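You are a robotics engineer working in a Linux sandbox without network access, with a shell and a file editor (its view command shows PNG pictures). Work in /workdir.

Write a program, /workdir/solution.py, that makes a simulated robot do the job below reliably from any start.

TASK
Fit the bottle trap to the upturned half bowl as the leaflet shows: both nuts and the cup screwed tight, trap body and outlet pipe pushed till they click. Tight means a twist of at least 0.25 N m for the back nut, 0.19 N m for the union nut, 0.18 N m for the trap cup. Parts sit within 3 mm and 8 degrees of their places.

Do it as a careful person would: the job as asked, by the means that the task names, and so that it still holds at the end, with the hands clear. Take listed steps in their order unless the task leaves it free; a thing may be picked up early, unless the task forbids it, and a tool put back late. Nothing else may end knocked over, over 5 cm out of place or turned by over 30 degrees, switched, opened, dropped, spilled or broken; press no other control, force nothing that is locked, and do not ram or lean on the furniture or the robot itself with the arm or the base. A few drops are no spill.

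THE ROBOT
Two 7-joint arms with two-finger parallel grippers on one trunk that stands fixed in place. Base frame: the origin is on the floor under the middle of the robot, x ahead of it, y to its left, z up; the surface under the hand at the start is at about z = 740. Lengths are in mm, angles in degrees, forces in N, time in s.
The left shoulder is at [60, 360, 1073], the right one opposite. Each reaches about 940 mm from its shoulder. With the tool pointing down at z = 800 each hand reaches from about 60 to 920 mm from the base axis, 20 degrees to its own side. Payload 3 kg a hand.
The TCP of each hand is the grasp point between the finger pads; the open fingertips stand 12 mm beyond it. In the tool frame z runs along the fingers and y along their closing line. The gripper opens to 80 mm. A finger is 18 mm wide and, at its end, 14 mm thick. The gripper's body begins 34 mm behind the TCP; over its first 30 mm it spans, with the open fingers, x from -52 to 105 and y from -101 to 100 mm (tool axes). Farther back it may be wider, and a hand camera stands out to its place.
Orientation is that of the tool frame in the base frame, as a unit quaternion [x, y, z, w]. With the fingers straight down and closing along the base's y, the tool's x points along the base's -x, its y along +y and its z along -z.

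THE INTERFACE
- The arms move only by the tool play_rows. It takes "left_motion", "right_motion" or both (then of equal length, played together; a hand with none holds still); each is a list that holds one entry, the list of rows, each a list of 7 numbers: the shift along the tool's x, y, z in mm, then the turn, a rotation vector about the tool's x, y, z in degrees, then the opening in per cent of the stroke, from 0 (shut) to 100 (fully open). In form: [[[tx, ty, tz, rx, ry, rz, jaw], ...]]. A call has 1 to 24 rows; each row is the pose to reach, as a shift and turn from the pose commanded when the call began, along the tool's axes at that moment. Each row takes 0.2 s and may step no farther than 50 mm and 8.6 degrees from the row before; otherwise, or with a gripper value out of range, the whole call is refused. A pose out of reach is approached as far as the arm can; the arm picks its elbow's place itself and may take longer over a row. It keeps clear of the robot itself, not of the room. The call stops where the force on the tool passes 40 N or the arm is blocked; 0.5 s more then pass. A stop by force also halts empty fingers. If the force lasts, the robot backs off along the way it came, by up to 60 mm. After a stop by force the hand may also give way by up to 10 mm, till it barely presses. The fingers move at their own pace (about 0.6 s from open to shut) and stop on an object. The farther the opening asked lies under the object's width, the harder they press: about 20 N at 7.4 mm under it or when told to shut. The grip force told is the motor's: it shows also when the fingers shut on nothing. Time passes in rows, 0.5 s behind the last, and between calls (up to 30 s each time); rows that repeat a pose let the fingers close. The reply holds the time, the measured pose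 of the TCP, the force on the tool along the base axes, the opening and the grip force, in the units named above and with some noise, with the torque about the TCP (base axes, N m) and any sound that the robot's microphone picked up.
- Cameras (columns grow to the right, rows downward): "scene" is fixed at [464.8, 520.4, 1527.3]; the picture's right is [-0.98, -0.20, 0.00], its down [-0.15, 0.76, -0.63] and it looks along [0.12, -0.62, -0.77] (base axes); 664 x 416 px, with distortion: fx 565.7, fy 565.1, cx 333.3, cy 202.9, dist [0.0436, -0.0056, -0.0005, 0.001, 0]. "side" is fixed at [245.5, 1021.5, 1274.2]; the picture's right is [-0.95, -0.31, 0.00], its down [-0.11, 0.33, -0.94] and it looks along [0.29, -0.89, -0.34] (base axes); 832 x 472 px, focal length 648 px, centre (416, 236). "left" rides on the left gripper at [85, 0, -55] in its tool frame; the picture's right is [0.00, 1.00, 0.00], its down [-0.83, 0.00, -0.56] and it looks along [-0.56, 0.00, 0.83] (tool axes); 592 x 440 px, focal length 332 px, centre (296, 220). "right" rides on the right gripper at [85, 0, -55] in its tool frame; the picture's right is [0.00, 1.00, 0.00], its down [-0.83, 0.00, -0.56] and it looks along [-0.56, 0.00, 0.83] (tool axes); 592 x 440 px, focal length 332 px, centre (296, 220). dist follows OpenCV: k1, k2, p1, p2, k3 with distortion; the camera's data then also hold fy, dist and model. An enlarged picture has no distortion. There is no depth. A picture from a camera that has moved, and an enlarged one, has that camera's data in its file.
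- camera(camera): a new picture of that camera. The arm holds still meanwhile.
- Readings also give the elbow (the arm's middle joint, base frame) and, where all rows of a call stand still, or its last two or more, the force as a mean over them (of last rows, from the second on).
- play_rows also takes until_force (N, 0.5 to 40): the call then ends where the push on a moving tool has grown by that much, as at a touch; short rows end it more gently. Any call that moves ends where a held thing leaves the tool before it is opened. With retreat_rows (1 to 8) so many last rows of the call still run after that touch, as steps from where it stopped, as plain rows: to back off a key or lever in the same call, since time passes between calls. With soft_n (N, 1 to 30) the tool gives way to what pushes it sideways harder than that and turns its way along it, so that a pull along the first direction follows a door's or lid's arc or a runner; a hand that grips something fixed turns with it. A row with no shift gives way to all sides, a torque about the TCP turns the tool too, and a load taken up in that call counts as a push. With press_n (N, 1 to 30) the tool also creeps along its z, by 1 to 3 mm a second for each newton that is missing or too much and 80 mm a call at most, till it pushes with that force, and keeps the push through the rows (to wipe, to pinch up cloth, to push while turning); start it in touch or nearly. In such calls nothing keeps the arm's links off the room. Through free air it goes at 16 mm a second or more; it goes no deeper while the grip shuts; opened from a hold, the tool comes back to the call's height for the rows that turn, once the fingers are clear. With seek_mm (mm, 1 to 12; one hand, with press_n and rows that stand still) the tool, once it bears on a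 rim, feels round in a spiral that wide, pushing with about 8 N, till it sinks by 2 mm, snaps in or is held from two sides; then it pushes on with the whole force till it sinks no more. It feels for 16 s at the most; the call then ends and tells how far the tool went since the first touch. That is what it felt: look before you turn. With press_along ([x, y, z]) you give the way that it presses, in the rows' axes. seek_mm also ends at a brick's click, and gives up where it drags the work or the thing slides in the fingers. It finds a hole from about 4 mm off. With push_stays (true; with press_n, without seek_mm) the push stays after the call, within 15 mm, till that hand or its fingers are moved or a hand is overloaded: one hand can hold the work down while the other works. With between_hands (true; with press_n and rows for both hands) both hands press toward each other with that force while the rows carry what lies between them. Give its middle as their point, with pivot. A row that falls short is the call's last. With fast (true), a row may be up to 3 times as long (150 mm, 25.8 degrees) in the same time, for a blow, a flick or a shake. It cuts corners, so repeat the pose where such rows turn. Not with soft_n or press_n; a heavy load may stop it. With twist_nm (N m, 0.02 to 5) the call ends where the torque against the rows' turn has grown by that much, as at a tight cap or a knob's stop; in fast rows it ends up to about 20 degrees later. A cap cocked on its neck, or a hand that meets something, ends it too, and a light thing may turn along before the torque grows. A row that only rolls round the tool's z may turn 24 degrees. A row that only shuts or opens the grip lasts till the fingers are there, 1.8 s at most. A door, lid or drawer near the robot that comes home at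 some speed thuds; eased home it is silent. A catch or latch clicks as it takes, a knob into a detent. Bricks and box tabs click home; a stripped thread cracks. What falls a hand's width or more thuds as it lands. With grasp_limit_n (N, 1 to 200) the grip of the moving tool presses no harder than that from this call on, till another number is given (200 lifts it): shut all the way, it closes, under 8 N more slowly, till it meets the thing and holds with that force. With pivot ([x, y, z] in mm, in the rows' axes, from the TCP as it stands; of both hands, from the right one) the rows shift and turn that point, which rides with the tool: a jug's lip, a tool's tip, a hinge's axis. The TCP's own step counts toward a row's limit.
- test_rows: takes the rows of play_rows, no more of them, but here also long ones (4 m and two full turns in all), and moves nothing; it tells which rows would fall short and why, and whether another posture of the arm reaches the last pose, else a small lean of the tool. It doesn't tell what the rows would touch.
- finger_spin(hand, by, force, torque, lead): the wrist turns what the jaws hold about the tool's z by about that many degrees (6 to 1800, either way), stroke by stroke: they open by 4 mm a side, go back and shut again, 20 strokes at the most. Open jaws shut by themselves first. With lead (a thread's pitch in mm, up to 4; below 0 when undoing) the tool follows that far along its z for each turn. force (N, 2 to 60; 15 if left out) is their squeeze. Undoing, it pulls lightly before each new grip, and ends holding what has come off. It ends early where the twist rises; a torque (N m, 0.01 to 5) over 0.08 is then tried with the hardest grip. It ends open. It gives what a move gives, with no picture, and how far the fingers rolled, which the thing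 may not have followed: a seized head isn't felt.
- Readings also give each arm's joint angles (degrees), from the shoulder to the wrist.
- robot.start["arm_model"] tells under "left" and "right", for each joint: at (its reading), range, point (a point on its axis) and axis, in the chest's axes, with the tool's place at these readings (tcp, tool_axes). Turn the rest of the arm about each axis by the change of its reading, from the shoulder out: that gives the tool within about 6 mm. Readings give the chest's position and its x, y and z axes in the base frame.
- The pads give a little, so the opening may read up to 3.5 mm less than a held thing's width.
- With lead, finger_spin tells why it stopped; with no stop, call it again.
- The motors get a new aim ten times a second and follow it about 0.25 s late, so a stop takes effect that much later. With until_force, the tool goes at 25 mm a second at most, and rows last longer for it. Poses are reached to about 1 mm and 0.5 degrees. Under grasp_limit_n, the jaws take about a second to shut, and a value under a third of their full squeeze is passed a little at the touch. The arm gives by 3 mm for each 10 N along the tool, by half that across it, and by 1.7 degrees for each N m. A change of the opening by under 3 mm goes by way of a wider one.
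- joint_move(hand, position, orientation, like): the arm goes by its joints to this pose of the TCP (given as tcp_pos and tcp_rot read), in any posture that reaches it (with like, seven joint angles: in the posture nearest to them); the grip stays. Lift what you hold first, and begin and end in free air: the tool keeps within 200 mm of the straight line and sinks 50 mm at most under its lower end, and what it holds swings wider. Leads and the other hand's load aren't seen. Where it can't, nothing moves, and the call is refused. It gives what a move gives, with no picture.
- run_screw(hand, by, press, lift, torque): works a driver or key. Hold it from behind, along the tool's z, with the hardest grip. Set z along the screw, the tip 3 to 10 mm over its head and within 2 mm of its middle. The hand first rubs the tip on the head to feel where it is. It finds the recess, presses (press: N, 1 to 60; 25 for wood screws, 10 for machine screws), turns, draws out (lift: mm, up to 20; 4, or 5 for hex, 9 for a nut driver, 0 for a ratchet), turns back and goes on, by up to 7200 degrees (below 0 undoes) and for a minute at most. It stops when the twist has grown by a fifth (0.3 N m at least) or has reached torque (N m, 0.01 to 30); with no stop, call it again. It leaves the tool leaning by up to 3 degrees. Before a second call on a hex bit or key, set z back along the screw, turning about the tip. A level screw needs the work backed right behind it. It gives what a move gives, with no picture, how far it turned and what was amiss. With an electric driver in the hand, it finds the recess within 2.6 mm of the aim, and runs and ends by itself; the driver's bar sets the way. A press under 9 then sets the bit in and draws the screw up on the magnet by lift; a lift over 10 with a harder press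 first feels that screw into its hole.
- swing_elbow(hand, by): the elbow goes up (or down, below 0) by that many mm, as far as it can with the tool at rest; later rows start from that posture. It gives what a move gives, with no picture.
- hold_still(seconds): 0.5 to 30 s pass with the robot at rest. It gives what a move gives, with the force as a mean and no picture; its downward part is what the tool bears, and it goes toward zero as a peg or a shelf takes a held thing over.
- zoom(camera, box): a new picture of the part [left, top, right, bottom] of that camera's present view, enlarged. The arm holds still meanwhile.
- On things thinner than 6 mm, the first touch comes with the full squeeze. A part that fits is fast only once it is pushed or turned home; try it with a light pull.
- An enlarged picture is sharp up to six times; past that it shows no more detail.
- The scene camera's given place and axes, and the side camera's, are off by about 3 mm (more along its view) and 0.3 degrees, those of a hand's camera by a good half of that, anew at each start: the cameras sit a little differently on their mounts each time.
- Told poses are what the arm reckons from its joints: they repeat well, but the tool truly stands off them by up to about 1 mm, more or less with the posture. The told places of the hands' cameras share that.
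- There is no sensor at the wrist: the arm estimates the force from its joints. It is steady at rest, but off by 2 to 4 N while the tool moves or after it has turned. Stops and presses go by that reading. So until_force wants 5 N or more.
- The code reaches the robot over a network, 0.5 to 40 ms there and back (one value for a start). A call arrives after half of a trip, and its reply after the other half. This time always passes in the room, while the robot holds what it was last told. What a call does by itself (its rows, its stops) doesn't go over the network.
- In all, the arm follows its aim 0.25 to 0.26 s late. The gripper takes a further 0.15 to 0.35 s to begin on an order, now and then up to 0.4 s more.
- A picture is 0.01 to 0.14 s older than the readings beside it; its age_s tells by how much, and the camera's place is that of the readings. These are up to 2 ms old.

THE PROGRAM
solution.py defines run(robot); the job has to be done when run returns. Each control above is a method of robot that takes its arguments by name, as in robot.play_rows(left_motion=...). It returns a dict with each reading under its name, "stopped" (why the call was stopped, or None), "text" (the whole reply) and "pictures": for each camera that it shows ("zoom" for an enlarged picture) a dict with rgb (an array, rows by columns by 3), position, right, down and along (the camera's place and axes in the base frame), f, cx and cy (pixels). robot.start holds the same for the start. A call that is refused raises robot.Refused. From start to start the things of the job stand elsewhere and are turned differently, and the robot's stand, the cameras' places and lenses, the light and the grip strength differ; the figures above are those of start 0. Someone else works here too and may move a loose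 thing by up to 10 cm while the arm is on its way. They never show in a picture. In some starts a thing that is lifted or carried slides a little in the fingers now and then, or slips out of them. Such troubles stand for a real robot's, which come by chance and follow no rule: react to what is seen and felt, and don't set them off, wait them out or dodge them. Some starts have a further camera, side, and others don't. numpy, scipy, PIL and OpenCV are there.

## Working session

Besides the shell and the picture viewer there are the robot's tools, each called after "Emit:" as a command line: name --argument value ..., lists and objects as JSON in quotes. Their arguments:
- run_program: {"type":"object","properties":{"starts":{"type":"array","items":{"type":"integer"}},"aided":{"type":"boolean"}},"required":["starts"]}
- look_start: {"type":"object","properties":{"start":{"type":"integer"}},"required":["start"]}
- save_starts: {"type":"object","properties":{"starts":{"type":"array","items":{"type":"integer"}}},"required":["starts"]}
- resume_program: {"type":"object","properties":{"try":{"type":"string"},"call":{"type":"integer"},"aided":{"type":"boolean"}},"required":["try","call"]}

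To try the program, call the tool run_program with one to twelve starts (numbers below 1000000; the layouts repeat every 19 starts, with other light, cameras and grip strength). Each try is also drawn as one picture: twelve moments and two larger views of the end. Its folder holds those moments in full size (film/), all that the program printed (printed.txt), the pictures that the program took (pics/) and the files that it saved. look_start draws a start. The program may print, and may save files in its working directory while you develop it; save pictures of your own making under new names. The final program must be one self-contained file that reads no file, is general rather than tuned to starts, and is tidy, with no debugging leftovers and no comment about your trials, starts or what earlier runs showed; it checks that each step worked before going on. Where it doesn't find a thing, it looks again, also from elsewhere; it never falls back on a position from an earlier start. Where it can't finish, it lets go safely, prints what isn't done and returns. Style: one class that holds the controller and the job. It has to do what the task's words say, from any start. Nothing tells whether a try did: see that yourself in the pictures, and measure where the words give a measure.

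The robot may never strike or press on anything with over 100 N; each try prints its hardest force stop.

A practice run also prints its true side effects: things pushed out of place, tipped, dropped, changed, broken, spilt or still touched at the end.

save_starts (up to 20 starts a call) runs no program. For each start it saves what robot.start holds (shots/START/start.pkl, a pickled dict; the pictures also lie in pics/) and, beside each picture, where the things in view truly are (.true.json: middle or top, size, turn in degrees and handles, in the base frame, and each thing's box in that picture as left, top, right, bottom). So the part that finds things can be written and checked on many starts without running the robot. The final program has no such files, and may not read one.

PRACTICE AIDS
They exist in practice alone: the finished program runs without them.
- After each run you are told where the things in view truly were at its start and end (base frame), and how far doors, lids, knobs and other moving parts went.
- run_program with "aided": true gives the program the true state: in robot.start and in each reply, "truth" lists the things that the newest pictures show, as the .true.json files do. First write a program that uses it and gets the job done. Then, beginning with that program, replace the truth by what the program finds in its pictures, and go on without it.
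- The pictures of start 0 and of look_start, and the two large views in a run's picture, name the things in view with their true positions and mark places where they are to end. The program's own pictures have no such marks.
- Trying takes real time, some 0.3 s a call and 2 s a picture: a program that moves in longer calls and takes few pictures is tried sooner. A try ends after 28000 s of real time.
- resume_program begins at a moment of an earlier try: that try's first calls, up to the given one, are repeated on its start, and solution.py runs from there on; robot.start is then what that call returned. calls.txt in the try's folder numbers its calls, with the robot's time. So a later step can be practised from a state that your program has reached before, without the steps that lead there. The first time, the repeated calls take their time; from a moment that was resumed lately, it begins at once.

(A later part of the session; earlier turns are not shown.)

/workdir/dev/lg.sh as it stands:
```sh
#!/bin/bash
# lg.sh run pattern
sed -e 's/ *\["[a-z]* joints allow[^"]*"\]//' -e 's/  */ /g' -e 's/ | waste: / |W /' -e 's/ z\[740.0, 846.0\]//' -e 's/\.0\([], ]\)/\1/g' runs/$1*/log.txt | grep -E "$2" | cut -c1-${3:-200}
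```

```bash
cd /workdir; sed -n 430,830p dev/m2.py
```

```text
            for offset in ((0, 70, 0), (90, 50, 0), (90, -50, 0), (0, -70, 0)):
                self.go_to_see(middle + inward @ offset, 230, -30)
                views.append(self.look())
            self.note_places([name], views, middle[:2] + [[-190, -190], [190, 190]], floors)
        if name not in self.loose:
            views = self.take_survey()
            self.use(next(hand for hand in SIDES if hand != self.hand))
            self.note_places([name], views + self.take_survey(), AREA, floors)
        if name not in self.loose:
            raise RuntimeError(f'the {name} was not found')

    def measure_bowl(self):
        """Measures the bowl's place and heading by its pads; looks farther if it has been moved."""
        for distance, span, turned in ((110, 15, 0), (110, 15, 90), (200, 120, 0), (200, 120, 90)):
            self.go_to_see(self.stack_top(), max(distance - (self.stack_top()[2] - 900) / 2, 90), 50, turned)
            view, model = self.look(), dict(pieces=[], blockers=self.stack_model()['pieces'], marks=PADS)
            shifts = grid(around(span, 2), around(span, 2), [0])
            turns = [turn('z', a) @ self.bowl[1] for a in around(45, 2.5)]
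            scores = np.array([match(model, [view], self.bowl[0], rot, shifts, 1.5) for rot in turns])
            k, i = np.unravel_index(scores.argmax(), scores.shape)
            found = fit(model, [view], self.bowl[0] + shifts[i], turns[k], [3, 3, .3, 0, 0, 3], windows=(2.5, 1.5, 1, .6))
            if found['score'] > .7 and found['seen'] > .3:
                return self.set_bowl(found['pos'], found['rot'])
        raise RuntimeError('the bowl was not found again')

    def measure_mouth(self, name):
        """Measures the mouth that a part goes to and tells how far it is from where it was thought to be."""
        onto = PARTS[name]['onto']
        height = self.fitted[onto] + PARTS[onto]['height']
        view = self.look(np.r_[self.seat(name)[:2], BOWL_TOP + height] - np.outer([0, 20], UP), 38)
        model = dict(self.stack_model(only=onto), above=height - 18)
        if onto == BODY:
            own = model['pieces'].pop(name == OUTLET)
            model = dict(model, pieces=[own], blockers=model['blockers'] + model['pieces'])
        found = locate(model, view, *self.bowl, 10, [3, 3, 2, 0, 0, 0])
        return found['pos'] - self.bowl[0] if found['score'] > .5 and found['seen'] > .4 else None

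    def measure_held(self):
        """Measures how the part sits in the fingers, where it may have slid or tipped."""
        name, (tcp, axes), (pos, rot) = self.held['name'], self.tcp(), self.held_pose()
        view = self.look(middles(name, pos, rot), PARTS[name]['radius'] + 14, held=False)
        found = in_fingers(name, view, pos, rot, tcp, axes)
        if found['score'] > .45:
            self.held.update(pos=axes.T @ (found['pos'] - tcp), rot=axes.T @ found['rot'])

    # ---- taking a part

    @staticmethod
    def grip_point(name, pos, yaw, lean):
        """Where the TCP goes to take the part that stands at pos."""
        part, axes = PARTS[name], tool(yaw, lean)
        lowest = REST_TOP - 4 if pos[2] == REST_TOP else pos[2] + .3
        tips = max(pos[2] + part['tips'], lowest + 9 * abs(axes[2, 0]))
        touch = np.clip(pos[2] + part['height'] - tips, 0, 2 * FINGERTIP) / 2
        return np.r_[pos[:2], tips + touch] - axes[:, 2] * (FINGERTIP + touch / axes[2, 2])

    def placings(self, name, hand, offset, lean, yaws):
        """The (strain, yaw) pairs for bringing a part to its seat; offset is its foot in the tool's frame."""
        seat = self.seat(name)
        over = np.r_[seat[:2], self.stack_top()[2] + 25]
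        if name in (CUP_SEAL, OUTLET):
            yaws = [yaw for yaw in yaws if abs(wrap(yaw - heading(self.bowl[1][:, 0]), 180)) < 30]
        return [(strain(min(ease(hand, p - tool(yaw, lean) @ offset, yaw, lean) for p in (seat, over))), yaw)
                for yaw in yaws]

    def grasps(self, name):
        """The ways to take a part and bring it to its seat, the roomiest and easiest first."""
        pos, rot = self.loose[name]
        turns = np.arange(-180, 180, 10.0)
        heights = self.obstacles(without=name)
        if pos[2] == REST_TOP:
            turns = [a for a in turns if abs(wrap(a, 180)) < 35 or abs(a) == 90]
            heights[heights < REST_TOP + 9] = 0
        elif name == BODY:
            turns = [a for a in np.arange(-180, 180, 5.0) if abs(wrap(a, 180)) <= 25]
        heights[heights < pos[2] + 4] = 0
        margins = (2, 5, 9, 13, 17, 21)
        maps, points, ways = [widened(heights, m) for m in margins], hand_points(PARTS[name]['width'] + 12), []
        for lean, a in itertools.product((0, 10, 20, 30, -10, -20), turns):
            yaw = heading(rot[:, 0]) + a
            tcp = self.grip_point(name, pos, yaw, lean)
            spots = tcp + points @ tool(yaw, lean).T
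            room = max([0] + [m for m, grown in zip(margins, maps) if (spots[:, 2] > grown[map_cells(spots)]).all()])
            cost = .8 * abs(lean) + 3 * (21 - room) + 100 * (room < 9) + 300 * (room < 5) + 500 * (room < 2)
            cost += .4 * abs(wrap(a, 180)) * (name == BODY) + 10 * (pos[2] == REST_TOP and abs(a) != 90)
            ends = [heading(self.bowl[1][:, 0]) + a] if name == BODY else np.arange(-180, 180, 15.0)
            for hand in SIDES:
                taking = strain(min(ease(hand, tcp + UP * up, yaw, lean) for up in (0, 110)))
                if taking < 1000:
                    placing, _ = min(self.placings(name, hand, tool(yaw, lean).T @ (pos - tcp), lean, ends))
                    ways.append((cost + taking + placing + 8 * (hand != self.hand) + .02 * abs(
                        wrap(yaw - middle_yaw(hand, tcp))), hand, yaw, lean))
        return sorted(way for way in ways if way[0] < 1000)

    def pick(self, name, attempt):
        """Takes a standing part; each new attempt passes over more of the grasps that were thought best."""
        part, ways = PARTS[name], self.grasps(name)
        pos, rot = self.loose[name]
        for _, hand, yaw, lean in ways[min(2 * attempt, len(ways) // 2):][:8]:
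            self.use(hand)
            tcp = self.grip_point(name, pos, yaw, lean)
            over = np.r_[tcp[:2], max(pos[2] + part['height'] + 50, TABLE + 115)]
            if self.reaches((over, yaw, lean), (tcp, yaw, lean)):
                break
        else:
            raise RuntimeError(f'no hand can get at the {name}')
        self.jaw[hand] = min(100.0, (part['width'] + 12) / .8)
        self.travel(over, yaw, lean)
        view = self.look(middles(name, pos, rot), part['radius'] + 10)
        found = locate(model_of(name), view, pos, rot, 6, [3, 3, 1, 0, 0, 4 * (name == BODY)])
        if found['score'] * likeness(name, colour_of(name, [view], found['pos'], found['rot'])) < .35:
            raise LookupError(f'the {name} is no longer where it was')
        yaw += wrap(heading(found['rot'][:, 0]) - heading(rot[:, 0]))
        pos, rot = self.loose[name] = np.r_[found['pos'][:2], pos[2]], found['rot']
        tcp = self.grip_point(name, pos, yaw, lean)
        self.arrive(np.r_[tcp[:2], pos[2] + part['height'] + FINGERTIP + 6], yaw, lean, .4)
        if self.lower(tcp, yaw, lean) > 3:
            self.rise(60)
            raise LookupError(f'the fingers met something on their way to the {name}')
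        self.set_jaws(0)
        if abs(self.read('width') + 1 - part['width']) > 4:
            self.set_jaws(part['width'] + 12)
            self.rise(60)
            raise LookupError(f'the fingers did not get hold of the {name}')
        tcp, axes = self.tcp()
        del self.loose[name]
        self.held = dict(name=name, pos=axes.T @ (pos - tcp) * [1, 0, 1], rot=axes.T @ rot, width=self.read('width'),
                         origin=pos, yaw=yaw)
        self.rise(30)

    # ---- fitting a part

    def lower(self, pos, yaw, lean, step=5.0):
        """Goes down to a pose, feeling for a touch, and tells how far over it the tool has stayed."""
        stop = np.inf
        for _ in range(6):
            stopped = self.move(pos, yaw, lean, step, rest=1, until_force=7)
            short = self.read('tcp_pos')[2] - pos[2]
            if not stopped or short < .7 or abs(short - stop) < .8:
                break
            stop = short
        return short

    def upright_turn(self, name):
        """The yaw and lean at which the held part stands as it is to be fitted."""
        axis = self.held['rot'][:, 2]
        lean = heading([-axis[2], axis[0]])
        if name == BODY:
            return heading(self.bowl[1][:, 0]) - heading(tool(0, lean) @ self.held['rot'][:, 0]), lean
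        yaw = self.pose()[1]
        ways = self.placings(name, self.hand, self.held['pos'], lean, yaw + around(180, 10))
        return min(ways, key=lambda way: way[0] + .05 * abs(self.within_wrist(self.seat(name), way[1], 0)[1] - yaw))[1], lean

    def aim(self, name):
        """Measures the held part and the mouth that it goes to; gives the pose at which the part is seated."""
        yaw, lean = self.upright_turn(name)
        axes, onto = tool(yaw, lean), PARTS[name]['onto']
        mouth = np.r_[self.seat(name)[:2], BOWL_TOP + self.fitted[onto] + PARTS[onto]['height']]
        over = np.r_[mouth[:2], self.stack_top()[2] + 20] - axes @ self.held['pos']

        def cost(offset):
            pos = over + turn('z', yaw) @ offset
            view = self.mask_hand(self.camera_at(pos, axes), pos, axes)
            return (strain(ease(self.hand, pos, yaw, lean)) + np.linalg.norm(offset) / 8
                    - 100 * is_free(view, mouth + circle(26, 36)).mean())

        self.travel(over + turn('z', yaw) @ min(grid([0, 25, 45], [-60, 0, 60], [0]), key=cost), yaw, lean)
        self.measure_held()
        shift = self.measure_mouth(name)
        if shift is None:
            self.measure_bowl()
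            return None
        self.set_bowl(self.bowl[0] + shift * (name != OUTLET), self.bowl[1])
        yaw, lean = self.upright_turn(name)
        foot = self.seat(name) + shift * (1 if name == OUTLET else UP)
        return foot - tool(yaw, lean) @ self.held['pos'], yaw, lean, mouth[2] - self.seat(name)[2]

    def insert(self, name, feel):
        """Lowers the held part to where it is let go, feeling for the mouth if asked; tells whether it got there."""
        aimed = self.aim(name)
        if not aimed:
            return False
        seated, yaw, lean, depth = aimed
        clear = self.stack_top()[2] - self.seat(name)[2] + 20
        self.arrive(seated + UP * clear, yaw, lean)
        self.arrive(seated + UP * (depth + 2.5), yaw, lean, .25)
        drop = PARTS[name]['drop'] + 9 * abs(np.sin(np.radians(lean))) * (PARTS[name]['tips'] < 10)
        if name == UNION_NUT:
            palm = 34 / np.cos(np.radians(lean)) - 20 * abs(np.tan(np.radians(lean)))
            drop = max(drop - 8, self.stack_top()[2] + 3 - palm - seated[2])
        self.clicked = False
        short = self.lower(seated + UP * max(drop, depth - 4), yaw, lean, 1.5)
        if short >= 1.5 and feel and name not in RINGS:
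            self.press(8, seek_mm=3)
            seated = np.r_[self.read('tcp_pos')[:2], seated[2]]
            short = self.read('tcp_pos')[2] - seated[2] - max(drop, depth - 4)
        if short < 1.5 and self.read('tcp_pos')[2] > seated[2] + drop + 1:
            self.lower(seated + UP * drop, yaw, lean, 4)
        short = self.read('tcp_pos')[2] - seated[2] - drop
        if name in CLICKING and short < depth - 3:
            for force in (10, 18, 26):
                if not self.clicked:
                    self.press(force)
            if self.clicked:
                return True
        elif short < 2.5:
            return True
        self.rise(seated[2] + clear - self.read('tcp_pos')[2])
        return False

    def press(self, force, **options):
        down = [float(x) for x in -self.tcp()[1][2]]
        self.send([[0, 0, 0, 0, 0, 0, self.jaw[self.hand]]] * 8, press_n=force, press_along=down, **options)

    def let_go(self):
        width, self.held = self.held['width'], None
        self.set_jaws(width + 11)

    def put(self, name):
        """Puts the held part on the stack and sees that it sits there."""
        if not any(self.insert(name, feel=attempt > 1) for attempt in range(4)):
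            raise RuntimeError(f'the {name} would not go on')
        self.let_go()
        self.fitted[name] = THREADS[name]['start'] if name in THREADS else PARTS[name]['seat']
        self.rise(self.stack_top()[2] + 30 - self.read('tcp_pos')[2])
        high = self.height_over_seat(name)
        if name not in CLICKING and (high is None or high > 4.5):
            self.loose[name] = self.bowl[0] + UP * (self.fitted.pop(name) + (high or 0)), LEVEL
            raise (LookupError if high is None else RuntimeError)(f'the {name} does not sit in its place')

    def put_back(self):
        """Stands the held part where it was taken from."""
        name, pos, yaw = self.held['name'], self.held['origin'], self.held['yaw']
        lean = self.upright_turn(name)[1]
        tcp = pos - tool(yaw, lean) @ self.held['pos']
        self.travel(tcp + 30 * UP, yaw, lean)
        self.lower(tcp, yaw, lean, 3)
        self.loose[name] = pos, turn('z', heading(self.held_pose()[1][:, 0]))
        self.let_go()
        self.rise(80)

    def height_over_seat(self, name):
        """Looks how far over its expected height a fitted part sits; None if it isn't seen on the stack."""
        for turned in (0, 100, 100):
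            self.go_to_see(np.r_[self.seat(name)[:2], self.stack_top()[2]], 55, 5, turned)
            top = np.r_[self.seat(name)[:2], BOWL_TOP + self.fitted[name] + PARTS[name]['height']]
            socket = self.bowl[1][:, 0] * SOCKET_OFFSET * (name == BODY)
            view = self.look([top - UP * min(40, PARTS[name]['height']), top + 15 * UP, top + socket], 40)
            model, shifts = self.stack_model(only=name), grid(around(3, 1), around(3, 1), np.arange(-8, 30, 1))
            start = self.bowl[0] + shifts[match(model, [view], *self.bowl, shifts).argmax()]
            found = fit(model, [view], start, self.bowl[1], [2, 2, 3, 0, 0, 3 * (name == BODY)])
            if found['score'] > .5:
                if name in THREADS or name == BODY:
                    self.set_bowl(found['pos'], found['rot'])
                return found['pos'][2] - BOWL_TOP
        return None

    # ---- screwing

    def wrench_pose(self, name, yaw, back=0.0):
        thread = THREADS[name]
        middle = self.bowl[0] + UP * (self.fitted[name] + thread['hold'])
        return middle - tool(yaw, thread['lean'])[:, 2] * (thread['short'] + back), yaw, thread['lean']

    def wrench_range(self, name, hand):
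        """The highest and the lowest yaw of this hand's strokes."""
        middle, sideways = middle_yaw(hand, self.bowl[0]), THREADS[name]['lean'] > 0
        yaws = middle - SIDES[hand] * np.arange(25, 111, 5) if sideways else middle + around(80, 5)
        yaws = [yaw for yaw in yaws if ease(hand, *self.wrench_pose(name, yaw)) > 10]
        return (max(yaws), min(yaws)) if yaws else (0, 0)

    def swing(self, name, yaw, **options):
        """Takes the hand round the stack to a yaw."""
        here = self.pose()
        steps = steps_between((here[0], here[1], 0), (here[0], yaw, 0))
        return self.play([self.wrench_pose(name, step[1]) for step in steps + steps[-1:]], **options)

    def stroke(self, name, start, *turns):
        """Takes hold at a yaw and makes these turns, clockwise; gives their sum and the mean twist after them."""
        self.swing(name, start)
        self.arrive(*self.wrench_pose(name, start), .8)
        self.set_jaws(0)
        if abs(self.read('width') + 1 - PARTS[name]['width']) > 5:
            self.set_jaws(80)
            raise RuntimeError(f'the fingers did not get hold of the {name}')
        options, twists = dict(press_n=8, twist_nm=.7) if turns[0] > 25 else dict(press_n=11), []
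        for yaw in start - np.cumsum(turns):
            self.swing(name, yaw, press_along=[float(x) for x in -self.tcp()[1][2]], **options)
            twists.append(self.read('wrist_torque')[2])
        turned = start - self.pose()[1]
        self.set_jaws(PARTS[name]['width'] + 11)
        return turned, np.mean(twists) - self.read('wrist_torque')[2]

    def run_down(self, name, first, last):
        """Runs a nut or the cup down the free part of its thread, in long strokes."""
        thread, total = THREADS[name], 0.0
        for _ in range(40):
            turned, _ = self.stroke(name, first, min(thread['free'] - total, first - last))
            total += turned
            self.fitted[name] = max(thread['start'] - PITCH * total / 360, PARTS[name]['seat'])
            if total > thread['free'] - 10 or turned < 15:
                return

    def tighten(self, name, yaw):
        """Goes on in short strokes and tells whether the part came tight.

        A thread may bind before its seat. That is freed by a small turn back, whereas a tight one resists
        that turn too. The twist is read with much noise, so the proof of it is summed over several tries.
        """
        proof = 0.0
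        for _ in range(45):
            _, twist = self.stroke(name, yaw, 11, 3, 3)
            if twist > THREADS[name]['tight'] + .05 and proof > .3:
                return True
            proof = max(0, proof - self.stroke(name, yaw - 17, -4, -2, -2)[1] - .13) if twist > .2 else 0
        return False

    def screw(self, name):
        """Screws a nut or the cup tight, with the hand that has the longer stroke."""
        hand = max(SIDES, key=lambda h: np.ptp(self.wrench_range(name, h)) + 15 * (h == self.hand))
        if hand != self.hand:
            self.use(hand)
            self.height_over_seat(name)
        first, last = self.wrench_range(name, hand)
        entry, back = (first + last) / 2, 70 * (THREADS[name]['lean'] > 0)
        self.jaw[hand] = (PARTS[name]['width'] + 11) / .8
        if back:
            self.unwind()
            self.travel(self.wrench_pose(name, entry, back)[0] + 130 * UP, entry, 0)
        self.travel(*self.wrench_pose(name, entry, back))
        self.move(*self.wrench_pose(name, entry), step=15)
        try:
            self.run_down(name, first, last)
            tight = self.tighten(name, entry + 10)
        finally:
            self.move(*self.wrench_pose(name, self.pose()[1], back), step=15)
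            self.rise(self.stack_top()[2] + 40 - self.read('tcp_pos')[2])
        self.fitted[name] = PARTS[name]['seat']
        if not tight:
            raise RuntimeError(f'the {name} did not come tight')

    # ---- the steps

    def bring(self, name):
        """Brings a part to its place, and starts afresh where that goes wrong."""
        lost, setbacks = name not in self.loose, 0
        for _ in range(8):
            try:
                if lost:
                    self.search(name)
                self.pick(name, setbacks)
                return self.put(name)
            except LookupError as trouble:
                print(f'Looking again: {trouble}.')
                lost = True
            except (RuntimeError, self.robot.Refused) as trouble:
                lost, setbacks = False, setbacks + 1
                if setbacks > 3 or name in self.fitted or (name not in self.loose and not self.held):
                    raise
                print(f'Trying again: {trouble}.')
                if self.held:
                    self.put_back()
                self.unwind()
        raise RuntimeError(f'the {name} could not be brought to its place')

    def fit_part(self, name):
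        self.bring(name)
        if name in THREADS:
            self.screw(name)
            self.measure_bowl()
            self.height_over_seat(name)

    def stand_down(self):
        """Leaves the hand empty and clear of the work."""
        for step in (lambda: self.held and self.put_back(), self.park):
            try:
                step()
            except (RuntimeError, LookupError, self.robot.Refused) as trouble:
                print(f'While standing down: {trouble}.')

    def work(self):
        try:
            self.survey()
            for name in ORDER:
                self.fit_part(name)
                self.done.append(name)
        except (RuntimeError, LookupError, self.robot.Refused) as trouble:
            print(f'Stopped: {trouble}. Not done: {", ".join(name for name in ORDER if name not in self.done)}.')
        self.stand_down()


def run(robot):
    TrapFitter(robot).work()
```

```bash
cd /workdir; cat dev/debug.py; cat dev/build.sh; cat dev/resume.py; ls runs | tail -16; for s in 49 52 55 56 60; do ls runs/044_start$s 2>/dev/null | head -5; done; nproc; free -g
```

```text
# ======== DEBUG HOOKS
import pickle, time, traceback, sys
from PIL import Image
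np.set_printoptions(suppress=True, precision=2, linewidth=220)
_LOG = open('log.txt', 'w'); _Q = open('joints.txt', 'w'); _S = {}; _N = [0, 0]
TN = {WASTE: 'upturned half bowl', TAILPIECE: 'flanged tailpiece'}
def log(*a):
    s = _S.get('s'); print(f"[{_N[1]} {s.reading['time'] if s else 0}]", *a, file=_LOG, flush=True)
def short(x):
    if isinstance(x, dict): return '{' + ' '.join(f'{k}={short(v)}' for k, v in x.items() if k in ('pos', 'score', 'seen', 'name')) + '}'
    if isinstance(x, np.ndarray): return str(x) if x.size < 10 and x.ndim == 1 else 'arr'
    if isinstance(x, (float, np.floating)): return f'{x:.2f}'
    if isinstance(x, (tuple, list)): return '(' + ' '.join(map(short, x[:6])) + ')'
    return str(x)
_TRUTH = {}
class _Robot:
    def __init__(s, r):
        s._r = r; s.start = r.start; s.Refused = r.Refused
        if not all(h in r.start.get('pictures', {}) for h in SIDES):
            pics = {}
            for h in SIDES:
                x = r.camera(camera=h); pics[h] = x['pictures'][h]
            s.start = dict(r.start, pictures=pics)
    def __getattr__(s, k):
        f = getattr(s._r, k)
        def g(**kw):
            r = f(**kw); _N[1] += 1
            for t in r.get('truth', []) or []: _TRUTH[t['name']] = t
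            if k in ('play_rows', 'joint_move', 'swing_elbow'):
                h = kw.get('hand') or ('left' if 'left_motion' in kw else 'right')
                print(_N[1], k, h, *r[h + '_tcp_pos'], *r[h + '_tcp_rot'], *r[h + '_joint angles'], *r[h + '_elbow'], file=_Q, flush=True)
            if k == 'test_rows' and 'fall short' in r['text']: log('  test_rows', r['text'][:200])
            if k == 'play_rows':
                extra = [l for l in r['text'].split('\n') if not l.startswith(('left_', 'right_', 'time', 'chest', 'truth')) and 'joints allow' not in l]
                h = 'left' if 'left_motion' in kw else 'right'; opts = {a: b for a, b in kw.items() if 'motion' not in a and a != 'press_along'}
                if r['stopped'] or extra or opts: log('    call', opts, r[h + '_tcp_pos'], 'F', r[h + '_force'], 'T', r[h + '_wrist_torque'][2], 'w', r[h + '_width'], 'g', r[h + '_gripper_force'], 'q7', r[h + '_joint angles'][6], r['stopped'] or '', str(extra)[:200] if extra else '')
            return r
        return g
def true(*names):
    out = []
    for n in names:
        t = _TRUTH.get(TN.get(n, n))
        if t: out.append(f"{n}: {t['centre'][:2]} z{t['foot_top_z']} yaw {t['yaw']} tilt {t['tilt']}")
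    return ' | '.join(out)
def hook(name, after=None):
    f = getattr(TrapFitter, name)
    def g(s, *a, **k):
        _S['s'] = s
        try: r = f(s, *a, **k)
        except Exception as e:
            log('!!', name, short(a), repr(e)); raise
        if after: after(s, a, r)
        else: log(name, short(a), '->', short(r))
        return r
    setattr(TrapFitter, name, g)
_fit = fit
def fit(model, views, pos, rot, freedom, *a, **k):
    r = _fit(model, views, pos, rot, freedom, *a, **k)
    if len(views) == 1 and sys._getframe(1).f_code.co_name != 'judge':
        who = sys._getframe(1).f_code.co_name
        if who in ('locate', 'in_fingers'): who = sys._getframe(2).f_code.co_name
        v = views[0]; _N[0] += 1
        log(f'  fit{_N[0]} {who}', r['pos'], 'axis', np.degrees(r['rot'][:2, 2]), f"yaw {heading(r['rot'][:, 0]):.1f} score {r['score']:.2f} seen {r['seen']:.2f}")
        P, T, W = visible_edges(model, r['rot'].T @ (v['eye'] - r['pos'])); X = r['pos'] + P @ r['rot'].T
        im = (v['rgb'] * (.6 + .4 * v['free'][..., None])).astype(np.uint8)
        for (x, y), w in zip(project(v, X), W): cv2.circle(im, (int(np.clip(x, -99, 999) * 16), int(np.clip(y, -99, 999) * 16)), 14, (0, 255, 0) if w > .9 else (255, 255, 0), -1, cv2.LINE_AA, 4)
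        Image.fromarray(im).rotate(180).save(f'fit_{_N[0]:03d}_{who}.jpg')
        pickle.dump(dict(model=model, view={k: v[k] for k in ('rgb', 'eye', 'axes', 'f', 'centre', 'white')} | dict(free=v['free'] > .99), pos=pos, rot=rot, freedom=freedom, out=r, extra=a), open(f'fit_{_N[0]:03d}.pkl', 'wb'))
    return r
_hm = height_map
def height_map(views):
    pickle.dump([{k: v[k] for k in ('rgb', 'eye', 'axes', 'f', 'centre', 'white', 'hand')} | dict(free=v['free'] > .99) for v in views], open('views.pkl', 'wb'))
    return _hm(views)
def save_state(s, tag):
    pickle.dump({k: v for k, v in s.__dict__.items() if k not in ('robot', 'reading')}, open(f'state_{_N[1]}_{tag}.pkl'.replace(' ', '_'), 'wb'))
def _survey(s, a, r):
    save_state(s, 'survey')
    for n, (p, R) in s.loose.items(): log('  found', n, p, round(heading(R[:, 0]), 1), '|', true(n))
    log('  bowl', s.bowl[0], heading(s.bowl[1][:, 0]), true(WASTE), 'missing', [n for n in ORDER if n not in s.loose])
hook('survey', _survey)
hook('calibrate', lambda s, a, r: log('calibrate', s.hand, s.mount[s.hand], s.bowl[0]))
hook('grasps', lambda s, a, r: log('grasps', a[0], len(r), short(r[:2])))
hook('pick', lambda s, a, r: log('pick', a[0], s.hand, short(s.pose()), 'held', s.held['pos'], s.held['width'], true(a[0])))
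hook('measure_held', lambda s, a, r: log('held', s.held['pos'], s.held['rot'][:, 2]))
hook('height_over_seat', lambda s, a, r: log('over seat', a[0], short(r), 'bowl', s.bowl[0], true(a[0], WASTE, *[BODY] * (a[0] in (CUP, OUTLET)))))
hook('search', lambda s, a, r: log('search', a[0], short(s.loose[a[0]]), true(a[0])))
hook('fit_part', lambda s, a, r: (log('DONE', a[0], 'cpu', round(time.process_time())), save_state(s, a[0])))
def _stroke(s, a, r):
    if 'truth' in s.robot.start and (abs(a[2]) < 45 or r[1] > .25 or a[0] == CUP):
        s.robot.camera(camera=s.hand)
    log('stroke', short(a), '->', short(r), true(a[0], WASTE, *[BODY] * (a[0] == CUP)))
hook('stroke', _stroke)
hook('measure_bowl', lambda s, a, r: log('measure_bowl', s.bowl[0], round(heading(s.bowl[1][:, 0]), 1), true(WASTE, BODY)))
for _n in ('lower', 'aim', 'insert', 'screw', 'unwind', 'put_back', 'tighten'): hook(_n)
def run(robot):
    s = TrapFitter(_Robot(robot)); _S['s'] = s
    try:
        if 'RESUME' in globals():
            s.__dict__.update(pickle.loads(RESUME)); s.survey = lambda: None
            f = s.fit_part; done = list(s.fitted); s.fit_part = lambda n: None if n in done else f(n)
        s.work()
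    except Exception:
        log(traceback.format_exc()); print(traceback.format_exc()[-600:])
    log('END', s.done)
    print('done', len(s.done), 'time', s.reading['time'])
#!/bin/bash
cd /workdir
cat dev/m1.py dev/m2.py > dev/main.py
if [ "$1" = final ]; then cp dev/main.py solution.py; else cat dev/main.py dev/debug.py > solution.py; fi
import sys, glob
run, tag = sys.argv[1:3]
f = glob.glob(f'/workdir/runs/{run}*/state_*{tag}*.pkl')[-1]
open('/workdir/solution.py', 'a').write('\nRESUME = ' + repr(__import__('zlib').compress(open(f, 'rb').read())) + '\nRESUME = __import__("zlib").decompress(RESUME)\n')
print(f)
040_start48
041_start48
042_start48
043_start48
044_start49
044_start50
044_start51
044_start52
044_start53
044_start54
044_start55
044_start56
044_start57
044_start58
044_start59
044_start60
fit_001.pkl
fit_001_calibrate.jpg
fit_002.pkl
fit_002_calibrate.jpg
fit_003.pkl
fit_001.pkl
fit_001_calibrate.jpg
fit_002.pkl
fit_002_calibrate.jpg
fit_003.pkl
joints.txt
log.txt
pics
printed.txt
solution.py
fit_001.pkl
fit_001_calibrate.jpg
fit_002.pkl
fit_002_calibrate.jpg
fit_003.pkl
fit_001.pkl
fit_001_calibrate.jpg
fit_002.pkl
fit_002_calibrate.jpg
fit_003.pkl
2
               total        used        free      shared  buff/cache   available
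Mem:               3           0           2           0           0           3
Swap:              0           0           0
```

```bash
cd /workdir; for s in 49 52 55 56 60; do echo == $s; ls runs/044_start$s | wc -l; ls -la --time-style=full-iso runs/044_start$s/log.txt; tail -n 3 runs/044_start$s/log.txt | cut -c1-220; cat runs/044_start$s/printed.txt | tail -3; done; for s in 50 51 53 54 57 58 59; do ls -la --time-style=full-iso runs/044_start$s/log.txt; tail -n 1 runs/044_start$s/log.txt | cut -c1-120; done; df -h /workdir | tail -1; du -sh runs
```

```text
== 49
29
-rw-r--r-- 1 agent agent 1348 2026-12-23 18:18:01.880896863 +0000 runs/044_start49/log.txt
[70 98.7]   fit11 calibrate [632.49 -23.5  810.38] axis [0. 0.] yaw -91.2 score 0.90 seen 1.00
[72 101.1]   fit12 calibrate [632.79 -25.24 809.7 ] axis [-0. -0.] yaw -91.2 score 0.76 seen 1.00
[72 101.1] calibrate left [-0.55  1.6   1.18 -0.03 -0.2   0.04] [634.75 -24.48 810.  ]
== 52
29
-rw-r--r-- 1 agent agent 1617 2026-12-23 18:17:51.552897327 +0000 runs/044_start52/log.txt
[71 97.4]   fit11 calibrate [ 721.7  -169.88  810.7 ] axis [0. 0.] yaw -89.7 score 0.91 seen 1.00
[73 99.0]   fit12 calibrate [ 721.88 -168.99  810.45] axis [-0. -0.] yaw -89.7 score 0.68 seen 0.98
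[73 99.0] calibrate left [-0.01  0.35  1.76 -0.04 -0.1  -0.04] [ 723.01 -170.37  810.  ]
== 55
5
-rw-r--r-- 1 agent agent 0 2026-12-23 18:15:13.668904417 +0000 runs/044_start55/log.txt
== 56
30
-rw-r--r-- 1 agent agent 1366 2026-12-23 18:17:37.620897953 +0000 runs/044_start56/log.txt
[67 88.9]   fit11 calibrate [ 752.58 -106.38  808.8 ] axis [0. 0.] yaw -91.2 score 0.94 seen 1.00
[69 90.5]   fit12 calibrate [ 752.73 -106.53  808.9 ] axis [-0.  0.] yaw -91.2 score 0.77 seen 1.00
[69 90.5] calibrate left [-1.53  0.45 -1.3   0.16  0.02  0.15] [ 751.36 -107.85  810.  ]
== 60
29
-rw-r--r-- 1 agent agent 1351 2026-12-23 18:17:55.464897151 +0000 runs/044_start60/log.txt
[70 101.7]   fit11 calibrate [610.52 -15.77 811.24] axis [0. 0.] yaw -90.1 score 0.45 seen 1.00
[72 104.2]   fit12 calibrate [608.77 -17.4  814.47] axis [ 0. -0.] yaw -90.1 score 0.75 seen 1.00
[72 104.2] calibrate left [-0.32 -0.8   3.84  0.09  0.23  0.18] [609.54 -15.82 810.  ]
-rw-r--r-- 1 agent agent 78410 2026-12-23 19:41:34.240714018 +0000 runs/044_start50/log.txt
[1168 1920.1] END ['rubber washer', 'fibre washer', 'back nut', 'flanged seal', 'tailpiece', 'union nut', 'trap body', '
-rw-r--r-- 1 agent agent 73352 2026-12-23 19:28:25.260749450 +0000 runs/044_start51/log.txt
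[1000 1710.4] END ['rubber washer', 'fibre washer', 'back nut', 'flanged seal', 'tailpiece', 'union nut', 'trap body', '
-rw-r--r-- 1 agent agent 38162 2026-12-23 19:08:26.532803284 +0000 runs/044_start53/log.txt
[585 1078.0] END ['rubber washer', 'fibre washer', 'back nut', 'flanged seal', 'tailpiece']
-rw-r--r-- 1 agent agent 59456 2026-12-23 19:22:34.552765200 +0000 runs/044_start54/log.txt
[902 1567.4] END ['rubber washer', 'fibre washer', 'back nut', 'flanged seal', 'tailpiece', 'union nut', 'trap body', 'c
-rw-r--r-- 1 agent agent 70504 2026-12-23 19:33:11.964736575 +0000 runs/044_start57/log.txt
[1037 1746.4] END ['rubber washer', 'fibre washer', 'back nut', 'flanged seal', 'tailpiece', 'union nut', 'trap body', '
-rw-r--r-- 1 agent agent 5433 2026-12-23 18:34:19.860852943 +0000 runs/044_start58/log.txt
[150 273.5] END []
-rw-r--r-- 1 agent agent 111445 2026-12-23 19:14:19.360787439 +0000 runs/044_start59/log.txt
[807 1351.3] END ['rubber washer', 'fibre washer', 'back nut', 'flanged seal', 'tailpiece', 'union nut']
/dev/vda        252G  5.9G   76G   8% /
3.9G	runs
```

```bash
cd /workdir; cat dev/strokes.py; for s in 50 51 54 57; do echo == $s; dev/lg.sh 044_start$s 'stroke \(trap cup' 260 | sed -e 's/trap cup: \[[^]]*\]/C/' -e 's/stroke (trap cup//' -e 's/|W \[[^]]*\]/W/' -e 's/ tilt 0//g' -e 's/| trap body: \[[^]]*\]/B/' ; done | cut -c1-150
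```

```text
import re,sys,glob
for f in sorted(glob.glob(f'/workdir/runs/{sys.argv[1]}*/log.txt')):
    out=[];p=None;n=0
    for l in open(f):
        if 'RES' in l: out.append('\n'+l.strip()+'\n'); continue
        m=re.match(r'\[(\d+) [\d.]+\] stroke \(([a-z ]+) ([-\d.]+) ([-\d. ]+)\) -> \(([-\d.]+) ([-\d.]+)\)(.*)',l)
        if not m: continue
        call,name,_,turns,turned,tw,rest=m.groups(); asked=sum(map(float,turns.split())); turned=float(turned); tw=float(tw)
        if len(sys.argv)>2 and sys.argv[2] not in name: continue
        if name!=p: out.append(f'\n{name}@{call}:'); p=name; n=0
        y=[float(x) for x in re.findall(r'yaw ([-\d.]+)',rest)]
        if asked>45 and tw<.25 and asked-turned<3: n+=turned; continue
        if n: out.append('%.0f..'%n); n=0
        base=y[-1] if y else 0
        out.append('[%.0f%s %.0f'%(turned,'/%.0f'%asked if abs(asked-turned)>3 else '',100*tw)+(' r%.0f b%.0f]'%((y[0]-base+180)%360-180,base) if y else ']'))
    print(f.split('/')[-2],' '.join(out))
== 50
[985 1637.4]  154.00 160.00) -> (159.84 -0.04) C z[957, 1004] yaw 134 W yaw 75 B z[887, 962] yaw -104
[992 1655.5]  154.00 160.00) -> (159.84 -0.05) C z[956, 1003] yaw -25 W yaw 75 B z[887, 962] yaw -104
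[998 1672.5]  154.00 160.00) -> (160.07 0.00) C z[955, 1002] yaw 175 W yaw 75 B z[887, 962] yaw -104
[1004 1689.3]  154.00 160.00) -> (159.96 0.01) C z[954, 1001] yaw 15 W yaw 75 B z[887, 962] yaw -104
[1010 1703.8]  154.00 60.28) -> (60.51 0.01) C z[953, 1000] yaw -46 W yaw 75 B z[887, 962] yaw -104
[1018 1714.5]  84.00 11 3 3) -> (16.84 0.06) C z[953, 1000] yaw -62 W yaw 75 B z[887, 962] yaw -104
[1026 1725.4]  84.00 11 3 3) -> (17.00 0.08) C z[953, 1000] yaw -80 W yaw 75 B z[887, 962] yaw -104
[1034 1735.8]  84.00 11 3 3) -> (16.84 0.05) C z[953, 1000] yaw -96 W yaw 75 B z[887, 962] yaw -105
[1043 1748]  84.00 11 3 3) -> (16.84 -0.04) C z[953, 1000] yaw -113 W yaw 75 B z[887, 962] yaw -105
[1052 1759.5]  84.00 11 3 3) -> (17.26 -0.21) C z[953, 1000] yaw -131 W yaw 75 B z[887, 962] yaw -105
[1060 1770.9]  84.00 11 3 3) -> (17.00 -0.08) C z[952, 999] yaw -148 W yaw 75 B z[887, 962] yaw -105
[1068 1781.2]  84.00 11 3 3) -> (17.10 -0.01) C z[952, 999] yaw -165 W yaw 75 B z[887, 962] yaw -105
[1076 1791.6]  84.00 11 3 3) -> (16.84 -0.10) C z[952, 999] yaw 178 W yaw 75 B z[887, 962] yaw -105
[1085 1803.8]  84.00 11 3 3) -> (17.10 0.04) C z[952, 999] yaw 161 W yaw 75 B z[887, 962] yaw -105
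[1094 1816]  84.00 11 3 3) -> (17.10 -0.03) C z[952, 999] yaw 144 W yaw 75 B z[887, 962] yaw -105
[1103 1828.2]  84.00 11 3 3) -> (17.10 -0.11) C z[952, 999] yaw 127 W yaw 75 B z[887, 962] yaw -105
[1111 1838.9]  84.00 11 3 3) -> (16.84 0.04) C z[952, 999] yaw 110 W yaw 75 B z[887, 962] yaw -105
[1119 1849]  84.00 11 3 3) -> (16.59 0.67) C z[952, 999] yaw 100 W yaw 75 B z[887, 962] yaw -106
[1127 1859.3]  67.00 -4 -2 -2) -> (-8.21 -0.50) C z[952, 999] yaw 108 W yaw 75 B z[887, 962] yaw -105
[1135 1869.9]  84.00 11 3 3) -> (16.27 0.55) C z[952, 999] yaw 100 W yaw 75 B z[887, 962] yaw -105
== 51
[684 1229.3]  6.85 160.00) -> (160.14 0.07) C z[957, 1004] yaw -158 W yaw -146 B z[886, 961] yaw -152
[690 1245.8]  6.85 160.00) -> (160.36 -0.09) C z[956, 1003] yaw 42 W yaw -146 B z[886, 961] yaw -155
[696 1262.8]  6.85 160.00) -> (160.03 0.00) C z[955, 1002] yaw -118 W yaw -146 B z[886, 961] yaw -164
[702 1279.8]  6.85 160.00) -> (159.89 0.11) C z[954, 1001] yaw 83 W yaw -146 B z[887, 962] yaw -168
[708 1293.5]  6.85 59.59) -> (59.47 0.03) C z[953, 1000] yaw 23 W yaw -146 B z[887, 962] yaw -168
[716 1303.7]  -63.15 11 3 3) -> (17.44 -0.05) C z[953, 1000] yaw 6 W yaw -146 B z[887, 962] yaw -168
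[724 1314.2]  -63.15 11 3 3) -> (16.87 0.01) C z[953, 1000] yaw -11 W yaw -146 B z[887, 962] yaw -167
[732 1325.1]  -63.15 11 3 3) -> (17.35 -0.11) C z[953, 1000] yaw -28 W yaw -146 B z[887, 962] yaw -167
[740 1336.3]  -63.15 11 3 3) -> (16.87 -0.07) C z[953, 1000] yaw -45 W yaw -146 B z[887, 962] yaw -167
[748 1347.6]  -63.15 11 3 3) -> (17.03 0.03) C z[953, 1000] yaw -62 W yaw -146 B z[887, 962] yaw -167
[756 1358.5]  -63.15 11 3 3) -> (16.87 -0.05) C z[953, 1000] yaw -79 W yaw -146 B z[887, 962] yaw -167
[764 1369.8]  -63.15 11 3 3) -> (17.03 0.02) C z[953, 1000] yaw -96 W yaw -146 B z[887, 962] yaw -167
[772 1380.8]  -63.15 11 3 3) -> (16.87 -0.06) C z[952, 999] yaw -113 W yaw -146 B z[887, 962] yaw -167
[780 1391.5]  -63.15 11 3 3) -> (17.19 0.14) C z[952, 999] yaw -131 W yaw -146 B z[887, 962] yaw -167
[788 1402.4]  -63.15 11 3 3) -> (16.94 0.08) C z[952, 999] yaw -147 W yaw -146 B z[887, 962] yaw -167
[796 1413]  -63.15 11 3 3) -> (16.87 -0.02) C z[952, 999] yaw -164 W yaw -146 B z[887, 962] yaw -167
[804 1423.7]  -63.15 11 3 3) -> (17.19 -0.03) C z[952, 999] yaw 179 W yaw -146 B z[887, 962] yaw -167
[812 1434.2]  -63.15 11 3 3) -> (16.71 0.05) C z[952, 999] yaw 162 W yaw -146 B z[887, 962] yaw -167
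[820 1445.1]  -63.15 11 3 3) -> (16.71 0.62) C z[952, 999] yaw 150 W yaw -146 B z[887, 962] yaw -168
[829 1456.4]  -80.15 -4 -2 -2) -> (-8.45 -0.32) C z[952, 999] yaw 159 W yaw -146 B z[887, 962] yaw -167
[837 1466.5]  -63.15 11 3 3) -> (17.44 0.66) C z[952, 999] yaw 149 W yaw -146 B z[887, 962] yaw -168
[845 1476.7]  -80.15 -4 -2 -2) -> (-8.38 -0.47) C z[952, 999] yaw 158 W yaw -146 B z[887, 962] yaw -167
[853 1487.3]  -63.15 11 3 3) -> (16.94 0.86) C z[952, 999] yaw 147 W yaw -147 B z[887, 962] yaw -169
== 54
[688 1237.3]  1.13 160.00) -> (159.81 -0.25) C z[957, 1004] yaw -73 W yaw -107 B z[887, 962] yaw -109
[694 1253.8]  1.13 160.00) -> (159.92 0.05) C z[956, 1003] yaw 127 W yaw -107 B z[887, 962] yaw -109
[700 1271]  1.13 160.00) -> (159.70 -0.09) C z[955, 1002] yaw -33 W yaw -107 B z[887, 962] yaw -109
[706 1287.6]  1.13 160.00) -> (160.15 -0.04) C z[954, 1001] yaw 167 W yaw -107 B z[887, 962] yaw -109
[712 1301.1]  1.13 60.41) -> (60.46 -0.02) C z[953, 1000] yaw 107 W yaw -107 B z[887, 962] yaw -109
[720 1311.3]  -68.87 11 3 3) -> (16.83 0.04) C z[953, 1000] yaw 91 W yaw -107 B z[887, 962] yaw -109
[728 1321.5]  -68.87 11 3 3) -> (17.32 0.02) C z[953, 1000] yaw 73 W yaw -107 B z[887, 962] yaw -110
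[736 1333]  -68.87 11 3 3) -> (16.99 0.06) C z[953, 1000] yaw 56 W yaw -107 B z[887, 962] yaw -110
[745 1345.3]  -68.87 11 3 3) -> (16.83 0.07) C z[953, 1000] yaw 39 W yaw -107 B z[887, 962] yaw -110
[753 1356.3]  -68.87 11 3 3) -> (17.16 -0.03) C z[953, 1000] yaw 23 W yaw -107 B z[887, 962] yaw -110
[761 1366.6]  -68.87 11 3 3) -> (16.83 0.01) C z[953, 1000] yaw 6 W yaw -107 B z[887, 962] yaw -110
[769 1377.4]  -68.87 11 3 3) -> (16.92 0.05) C z[952, 999] yaw -11 W yaw -107 B z[887, 962] yaw -110
[779 1391.4]  -68.87 11 3 3) -> (17.08 0.07) C z[952, 999] yaw -28 W yaw -107 B z[887, 962] yaw -110
[787 1402.5]  -68.87 11 3 3) -> (16.99 0.08) C z[952, 999] yaw -45 W yaw -107 B z[887, 962] yaw -110
[795 1413.6]  -68.87 11 3 3) -> (17.16 -0.05) C z[952, 999] yaw -62 W yaw -107 B z[887, 962] yaw -110
[803 1424.9]  -68.87 11 3 3) -> (17.16 -0.12) C z[952, 999] yaw -79 W yaw -107 B z[887, 962] yaw -110
[811 1435.5]  -68.87 11 3 3) -> (16.99 0.19) C z[952, 999] yaw -96 W yaw -107 B z[887, 962] yaw -110
[819 1446.5]  -68.87 11 3 3) -> (17.24 0.46) C z[952, 999] yaw -104 W yaw -107 B z[887, 962] yaw -110
[827 1456.6]  -85.87 -4 -2 -2) -> (-8.05 -0.14) C z[952, 999] yaw -96 W yaw -107 B z[887, 962] yaw -110
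[836 1468.4]  -68.87 11 3 3) -> (16.92 0.28) C z[952, 999] yaw -105 W yaw -107 B z[887, 962] yaw -111
[845 1479.8]  -85.87 -4 -2 -2) -> (-8.46 -0.33) C z[952, 999] yaw -97 W yaw -107 B z[887, 962] yaw -110
[853 1490.3]  -68.87 11 3 3) -> (16.67 0.35) C z[952, 999] yaw -105 W yaw -107 B z[887, 962] yaw -111
[861 1500.5]  -85.87 -4 -2 -2) -> (-8.46 -0.29) C z[952, 999] yaw -97 W yaw -107 B z[887, 962] yaw -111
[869 1510.4]  -68.87 11 3 3) -> (17.16 0.50) C z[952, 999] yaw -106 W yaw -107 B z[887, 962] yaw -111
== 57
[833 1429.3]  -3.27 160.00) -> (159.94 0.00) C z[957, 1004] yaw -167 W yaw -142 B z[886, 961] yaw -144
[839 1446]  -3.27 160.00) -> (159.82 0.01) C z[956, 1003] yaw 33 W yaw -142 B z[886, 961] yaw -146
[845 1463]  -3.27 160.00) -> (159.60 0.00) C z[955, 1002] yaw -127 W yaw -142 B z[886, 961] yaw -151
[853 1482.6]  -3.27 160.00) -> (159.94 0.04) C z[954, 1001] yaw 74 W yaw -142 B z[887, 962] yaw -152
[859 1496.5]  -3.27 60.71) -> (60.74 0.05) C z[953, 1000] yaw 13 W yaw -142 B z[887, 962] yaw -152
[867 1507.1]  -73.27 11 3 3) -> (17.06 -0.01) C z[953, 1000] yaw -4 W yaw -142 B z[887, 962] yaw -152
[875 1517.5]  -73.27 11 3 3) -> (17.22 0.05) C z[953, 1000] yaw -22 W yaw -142 B z[887, 962] yaw -152
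[883 1528.4]  -73.27 11 3 3) -> (17.38 0.11) C z[953, 1000] yaw -39 W yaw -142 B z[887, 962] yaw -152
[891 1538.9]  -73.27 11 3 3) -> (16.81 -0.07) C z[953, 1000] yaw -56 W yaw -142 B z[887, 962] yaw -152
[901 1552.4]  -73.27 11 3 3) -> (17.14 0.03) C z[953, 1000] yaw -73 W yaw -142 B z[887, 962] yaw -152
[911 1565.9]  -73.27 11 3 3) -> (16.89 0.05) C z[953, 1000] yaw -90 W yaw -142 B z[887, 962] yaw -152
[919 1576.8]  -73.27 11 3 3) -> (17.22 0.02) C z[952, 999] yaw -108 W yaw -142 B z[887, 962] yaw -152
[928 1588.6]  -73.27 11 3 3) -> (16.73 0.04) C z[952, 999] yaw -125 W yaw -142 B z[887, 962] yaw -152
[936 1599.4]  -73.27 11 3 3) -> (17.06 -0.06) C z[952, 999] yaw -142 W yaw -142 B z[887, 962] yaw -152
[944 1610.1]  -73.27 11 3 3) -> (16.73 0.03) C z[952, 999] yaw -158 W yaw -142 B z[887, 962] yaw -152
[952 1620.5]  -73.27 11 3 3) -> (17.06 0.01) C z[952, 999] yaw -175 W yaw -142 B z[887, 962] yaw -152
[960 1630.9]  -73.27 11 3 3) -> (16.73 0.07) C z[952, 999] yaw 168 W yaw -142 B z[887, 962] yaw -152
[969 1642.4]  -73.27 11 3 3) -> (16.89 0.37) C z[952, 999] yaw 152 W yaw -142 B z[887, 962] yaw -152
[979 1656.1]  -90.27 -4 -2 -2) -> (-7.81 -0.34) C z[952, 999] yaw 154 W yaw -142 B z[887, 962] yaw -152
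[987 1667.3]  -73.27 11 3 3) -> (16.73 0.75) C z[952, 999] yaw 147 W yaw -143 B z[887, 962] yaw -154
[995 1677.2]  -90.27 -4 -2 -2) -> (-7.97 -0.60) C z[952, 999] yaw 153 W yaw -143 B z[887, 962] yaw -153
[1003 1688]  -73.27 11 3 3) -> (17.14 0.75) C z[952, 999] yaw 147 W yaw -144 B z[887, 962] yaw -155
```

```bash
cd /workdir; for s in 50 51 54 57; do echo == $s; a=$(grep -n 'pick trap body' runs/044_start$s/log.txt | head -1 | cut -d: -f1); b=$(grep -n 'DONE trap body' runs/044_start$s/log.txt | cut -d: -f1); sed -n "${a},${b}p" runs/044_start$s/log.txt | sed -e 's/  */ /g' | grep -v ' fit' | cut -c1-230; done
```

```text
== 50
[887 1463.0] pick trap body right ([ 636.3 -238.1 825.8] 60.50 20.43) held [-20.58 -0. 51.98] 56.6 trap body: [635.0, -261.0] z[769.0, 844.0] yaw -95.0 tilt 0
[889 1466.6] held [-20.72 0. 52.33] [ 0.35 0. -0.94]
[890 1466.6] aim (trap body) -> ([641.13 -37.39 942.91] 50.56 20.51 23.80)
[896 1480.2] call {'until_force': 7} [641.4, -37.5, 962.9] F [-0.1, 0.0, 1.5] T 0.08 w 56.6 g 42.5 q7 -19.9 
[896 1482.1] lower ([641.13 -37.39 962.71] 50.56 20.51 1.50) -> 0.19
[897 1482.1] call {'until_force': 7} [641.1, -38.1, 943.7] F [0.5, -1.5, 0.2] T -0.11 w 56.6 g 43.2 q7 -20.5 
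[897 1484.0] lower ([641.13 -37.39 942.91] 50.56 20.51 4) -> 0.79
[898 1484.0] call {'press_n': 10} [641.5, -37.9, 942.7] F [-2.1, -2.5, 8.2] T -0.1 w 56.6 g 43.0 q7 -20.5 ['heard: snap']
[898 1486.3] insert (trap body) -> True
[902 1491.7] over seat trap body 0.02 bowl [641.71 -37.15 810. ] trap body: [636.0, -61.0] z[887.0, 962.0] yaw -104.0 tilt 0 | waste: [642.0, -37.0] z[740.0, 846.0] yaw 75.0 tilt 0
[902 1491.7] DONE trap body cpu 106
== 51
[590 1058.5] pick trap body right ([ 666.4 -143.7 826.8] 60.67 -0.06) held [ 0.13 -0. 57.2 ] 55.4 trap body: [674.0, -121.0] z[770.0, 845.0] yaw 70.0 tilt 0
[593 1066.0] held [-0.11 -0.19 57.6 ] [-0.01 0. -1. ]
[594 1066.0] aim (trap body) -> ([632.67 52.5 943.31] -156.31 -0.42 23.80)
[600 1080.0] call {'until_force': 7} [632.6, 52.7, 963.1] F [-0.4, -0.4, -1.1] T 0.23 w 55.4 g 37.7 q7 -163.7 
[600 1082.0] lower ([632.67 52.5 963.11] -156.31 -0.42 1.50) -> -0.01
[601 1082.0] call {'until_force': 7} [632.8, 52.7, 944.8] F [-2.0, 0.4, 2.0] T -0.09 w 55.4 g 38.0 q7 -164.0 
[601 1083.9] lower ([632.67 52.5 943.31] -156.31 -0.42 4) -> 1.49
[602 1083.9] call {'press_n': 10} [632.2, 52.6, 943.9] F [-3.7, -1.5, 8.7] T -0.09 w 55.4 g 38.8 q7 -164.0 ['heard: snap']
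[602 1086.2] insert (trap body) -> True
[606 1091.6] over seat trap body 0.00 bowl [631.82 52.36 810. ] trap body: [613.0, 39.0] z[887.0, 962.0] yaw -147.0 tilt 0 | waste: [632.0, 53.0] z[740.0, 846.0] yaw -146.0 tilt 0
[606 1091.6] DONE trap body cpu 109
== 54
[593 1067.6] pick trap body right ([ 654.3 -152. 827. ] 113.67 -0.10) held [-0.26 -0. 57.3 ] 56.4 trap body: [653.0, -176.0] z[769.0, 845.0] yaw -91.0 tilt 0
[595 1071.6] held [-0.32 0.09 57.35] [-0. 0. -1.]
[596 1071.6] aim (trap body) -> ([606.08 -6.52 944.7 ] -262.39 -0.05 23.80)
[602 1084.8] call {'until_force': 7} [606.0, -6.4, 964.1] F [0.8, -0.4, 0.5] T 0.05 w 56.4 g 28.5 q7 -63.7 
[602 1086.7] lower ([606.08 -6.52 964.5 ] -262.39 -0.05 1.50) -> -0.40
[603 1086.7] call {'until_force': 7} [605.9, -7.1, 945.4] F [-0.3, 0.5, -0.2] T 0.0 w 56.4 g 29.0 q7 -63.4 
[603 1088.6] lower ([606.08 -6.52 944.7 ] -262.39 -0.05 4) -> 0.70
[604 1088.6] call {'press_n': 10} [605.5, -6.8, 943.9] F [-4.3, -1.9, 9.2] T 0.02 w 56.4 g 28.7 q7 -63.3 ['heard: snap']
[604 1090.9] insert (trap body) -> True
[608 1096.3] over seat trap body 0.41 bowl [605.3 -6.28 810. ] trap body: [598.0, -29.0] z[887.0, 962.0] yaw -108.0 tilt 0 | waste: [605.0, -6.0] z[740.0, 846.0] yaw -107.0 tilt 0
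[608 1096.3] DONE trap body cpu 99
== 57
[738 1252.2] pick trap body right ([ 612.6 -255.4 826.3] 89.77 -10.14) held [10.33 -0. 56.45] 56.3 trap body: [615.0, -279.0] z[768.0, 844.0] yaw -85.0 tilt 1
[740 1256.3] held [10.48 -0.23 56.36] [-0.17 0. -0.99]
[741 1256.3] aim (trap body) -> ([599.52 -65.83 943.8 ] 32.96 -9.79 23.80)
[747 1271.5] call {'until_force': 7} [598.8, -65.4, 963.3] F [0.0, 1.5, 0.1] T 0.0 w 56.3 g 28.8 q7 -5.8 
[747 1273.9] lower ([599.52 -65.83 963.6 ] 32.96 -9.79 1.50) -> -0.30
[748 1273.9] call {'until_force': 7} [599.4, -66.0, 944.8] F [-1.0, 2.3, 1.5] T 0.07 w 56.3 g 28.9 q7 -8.5 
[748 1275.8] lower ([599.52 -65.83 943.8 ] 32.96 -9.79 4) -> 1.00
[749 1275.8] call {'press_n': 10} [599.4, -65.6, 943.9] F [-4.2, 0.2, 9.2] T 0.07 w 56.3 g 29.1 q7 -8.5 ['heard: snap']
[749 1278.2] insert (trap body) -> True
[753 1284.0] over seat trap body -0.27 bowl [598.69 -65.73 810. ] trap body: [580.0, -81.0] z[887.0, 962.0] yaw -141.0 tilt 0 | waste: [599.0, -65.0] z[740.0, 846.0] yaw -142.0 tilt 0
[753 1284.0] DONE trap body cpu 108
```

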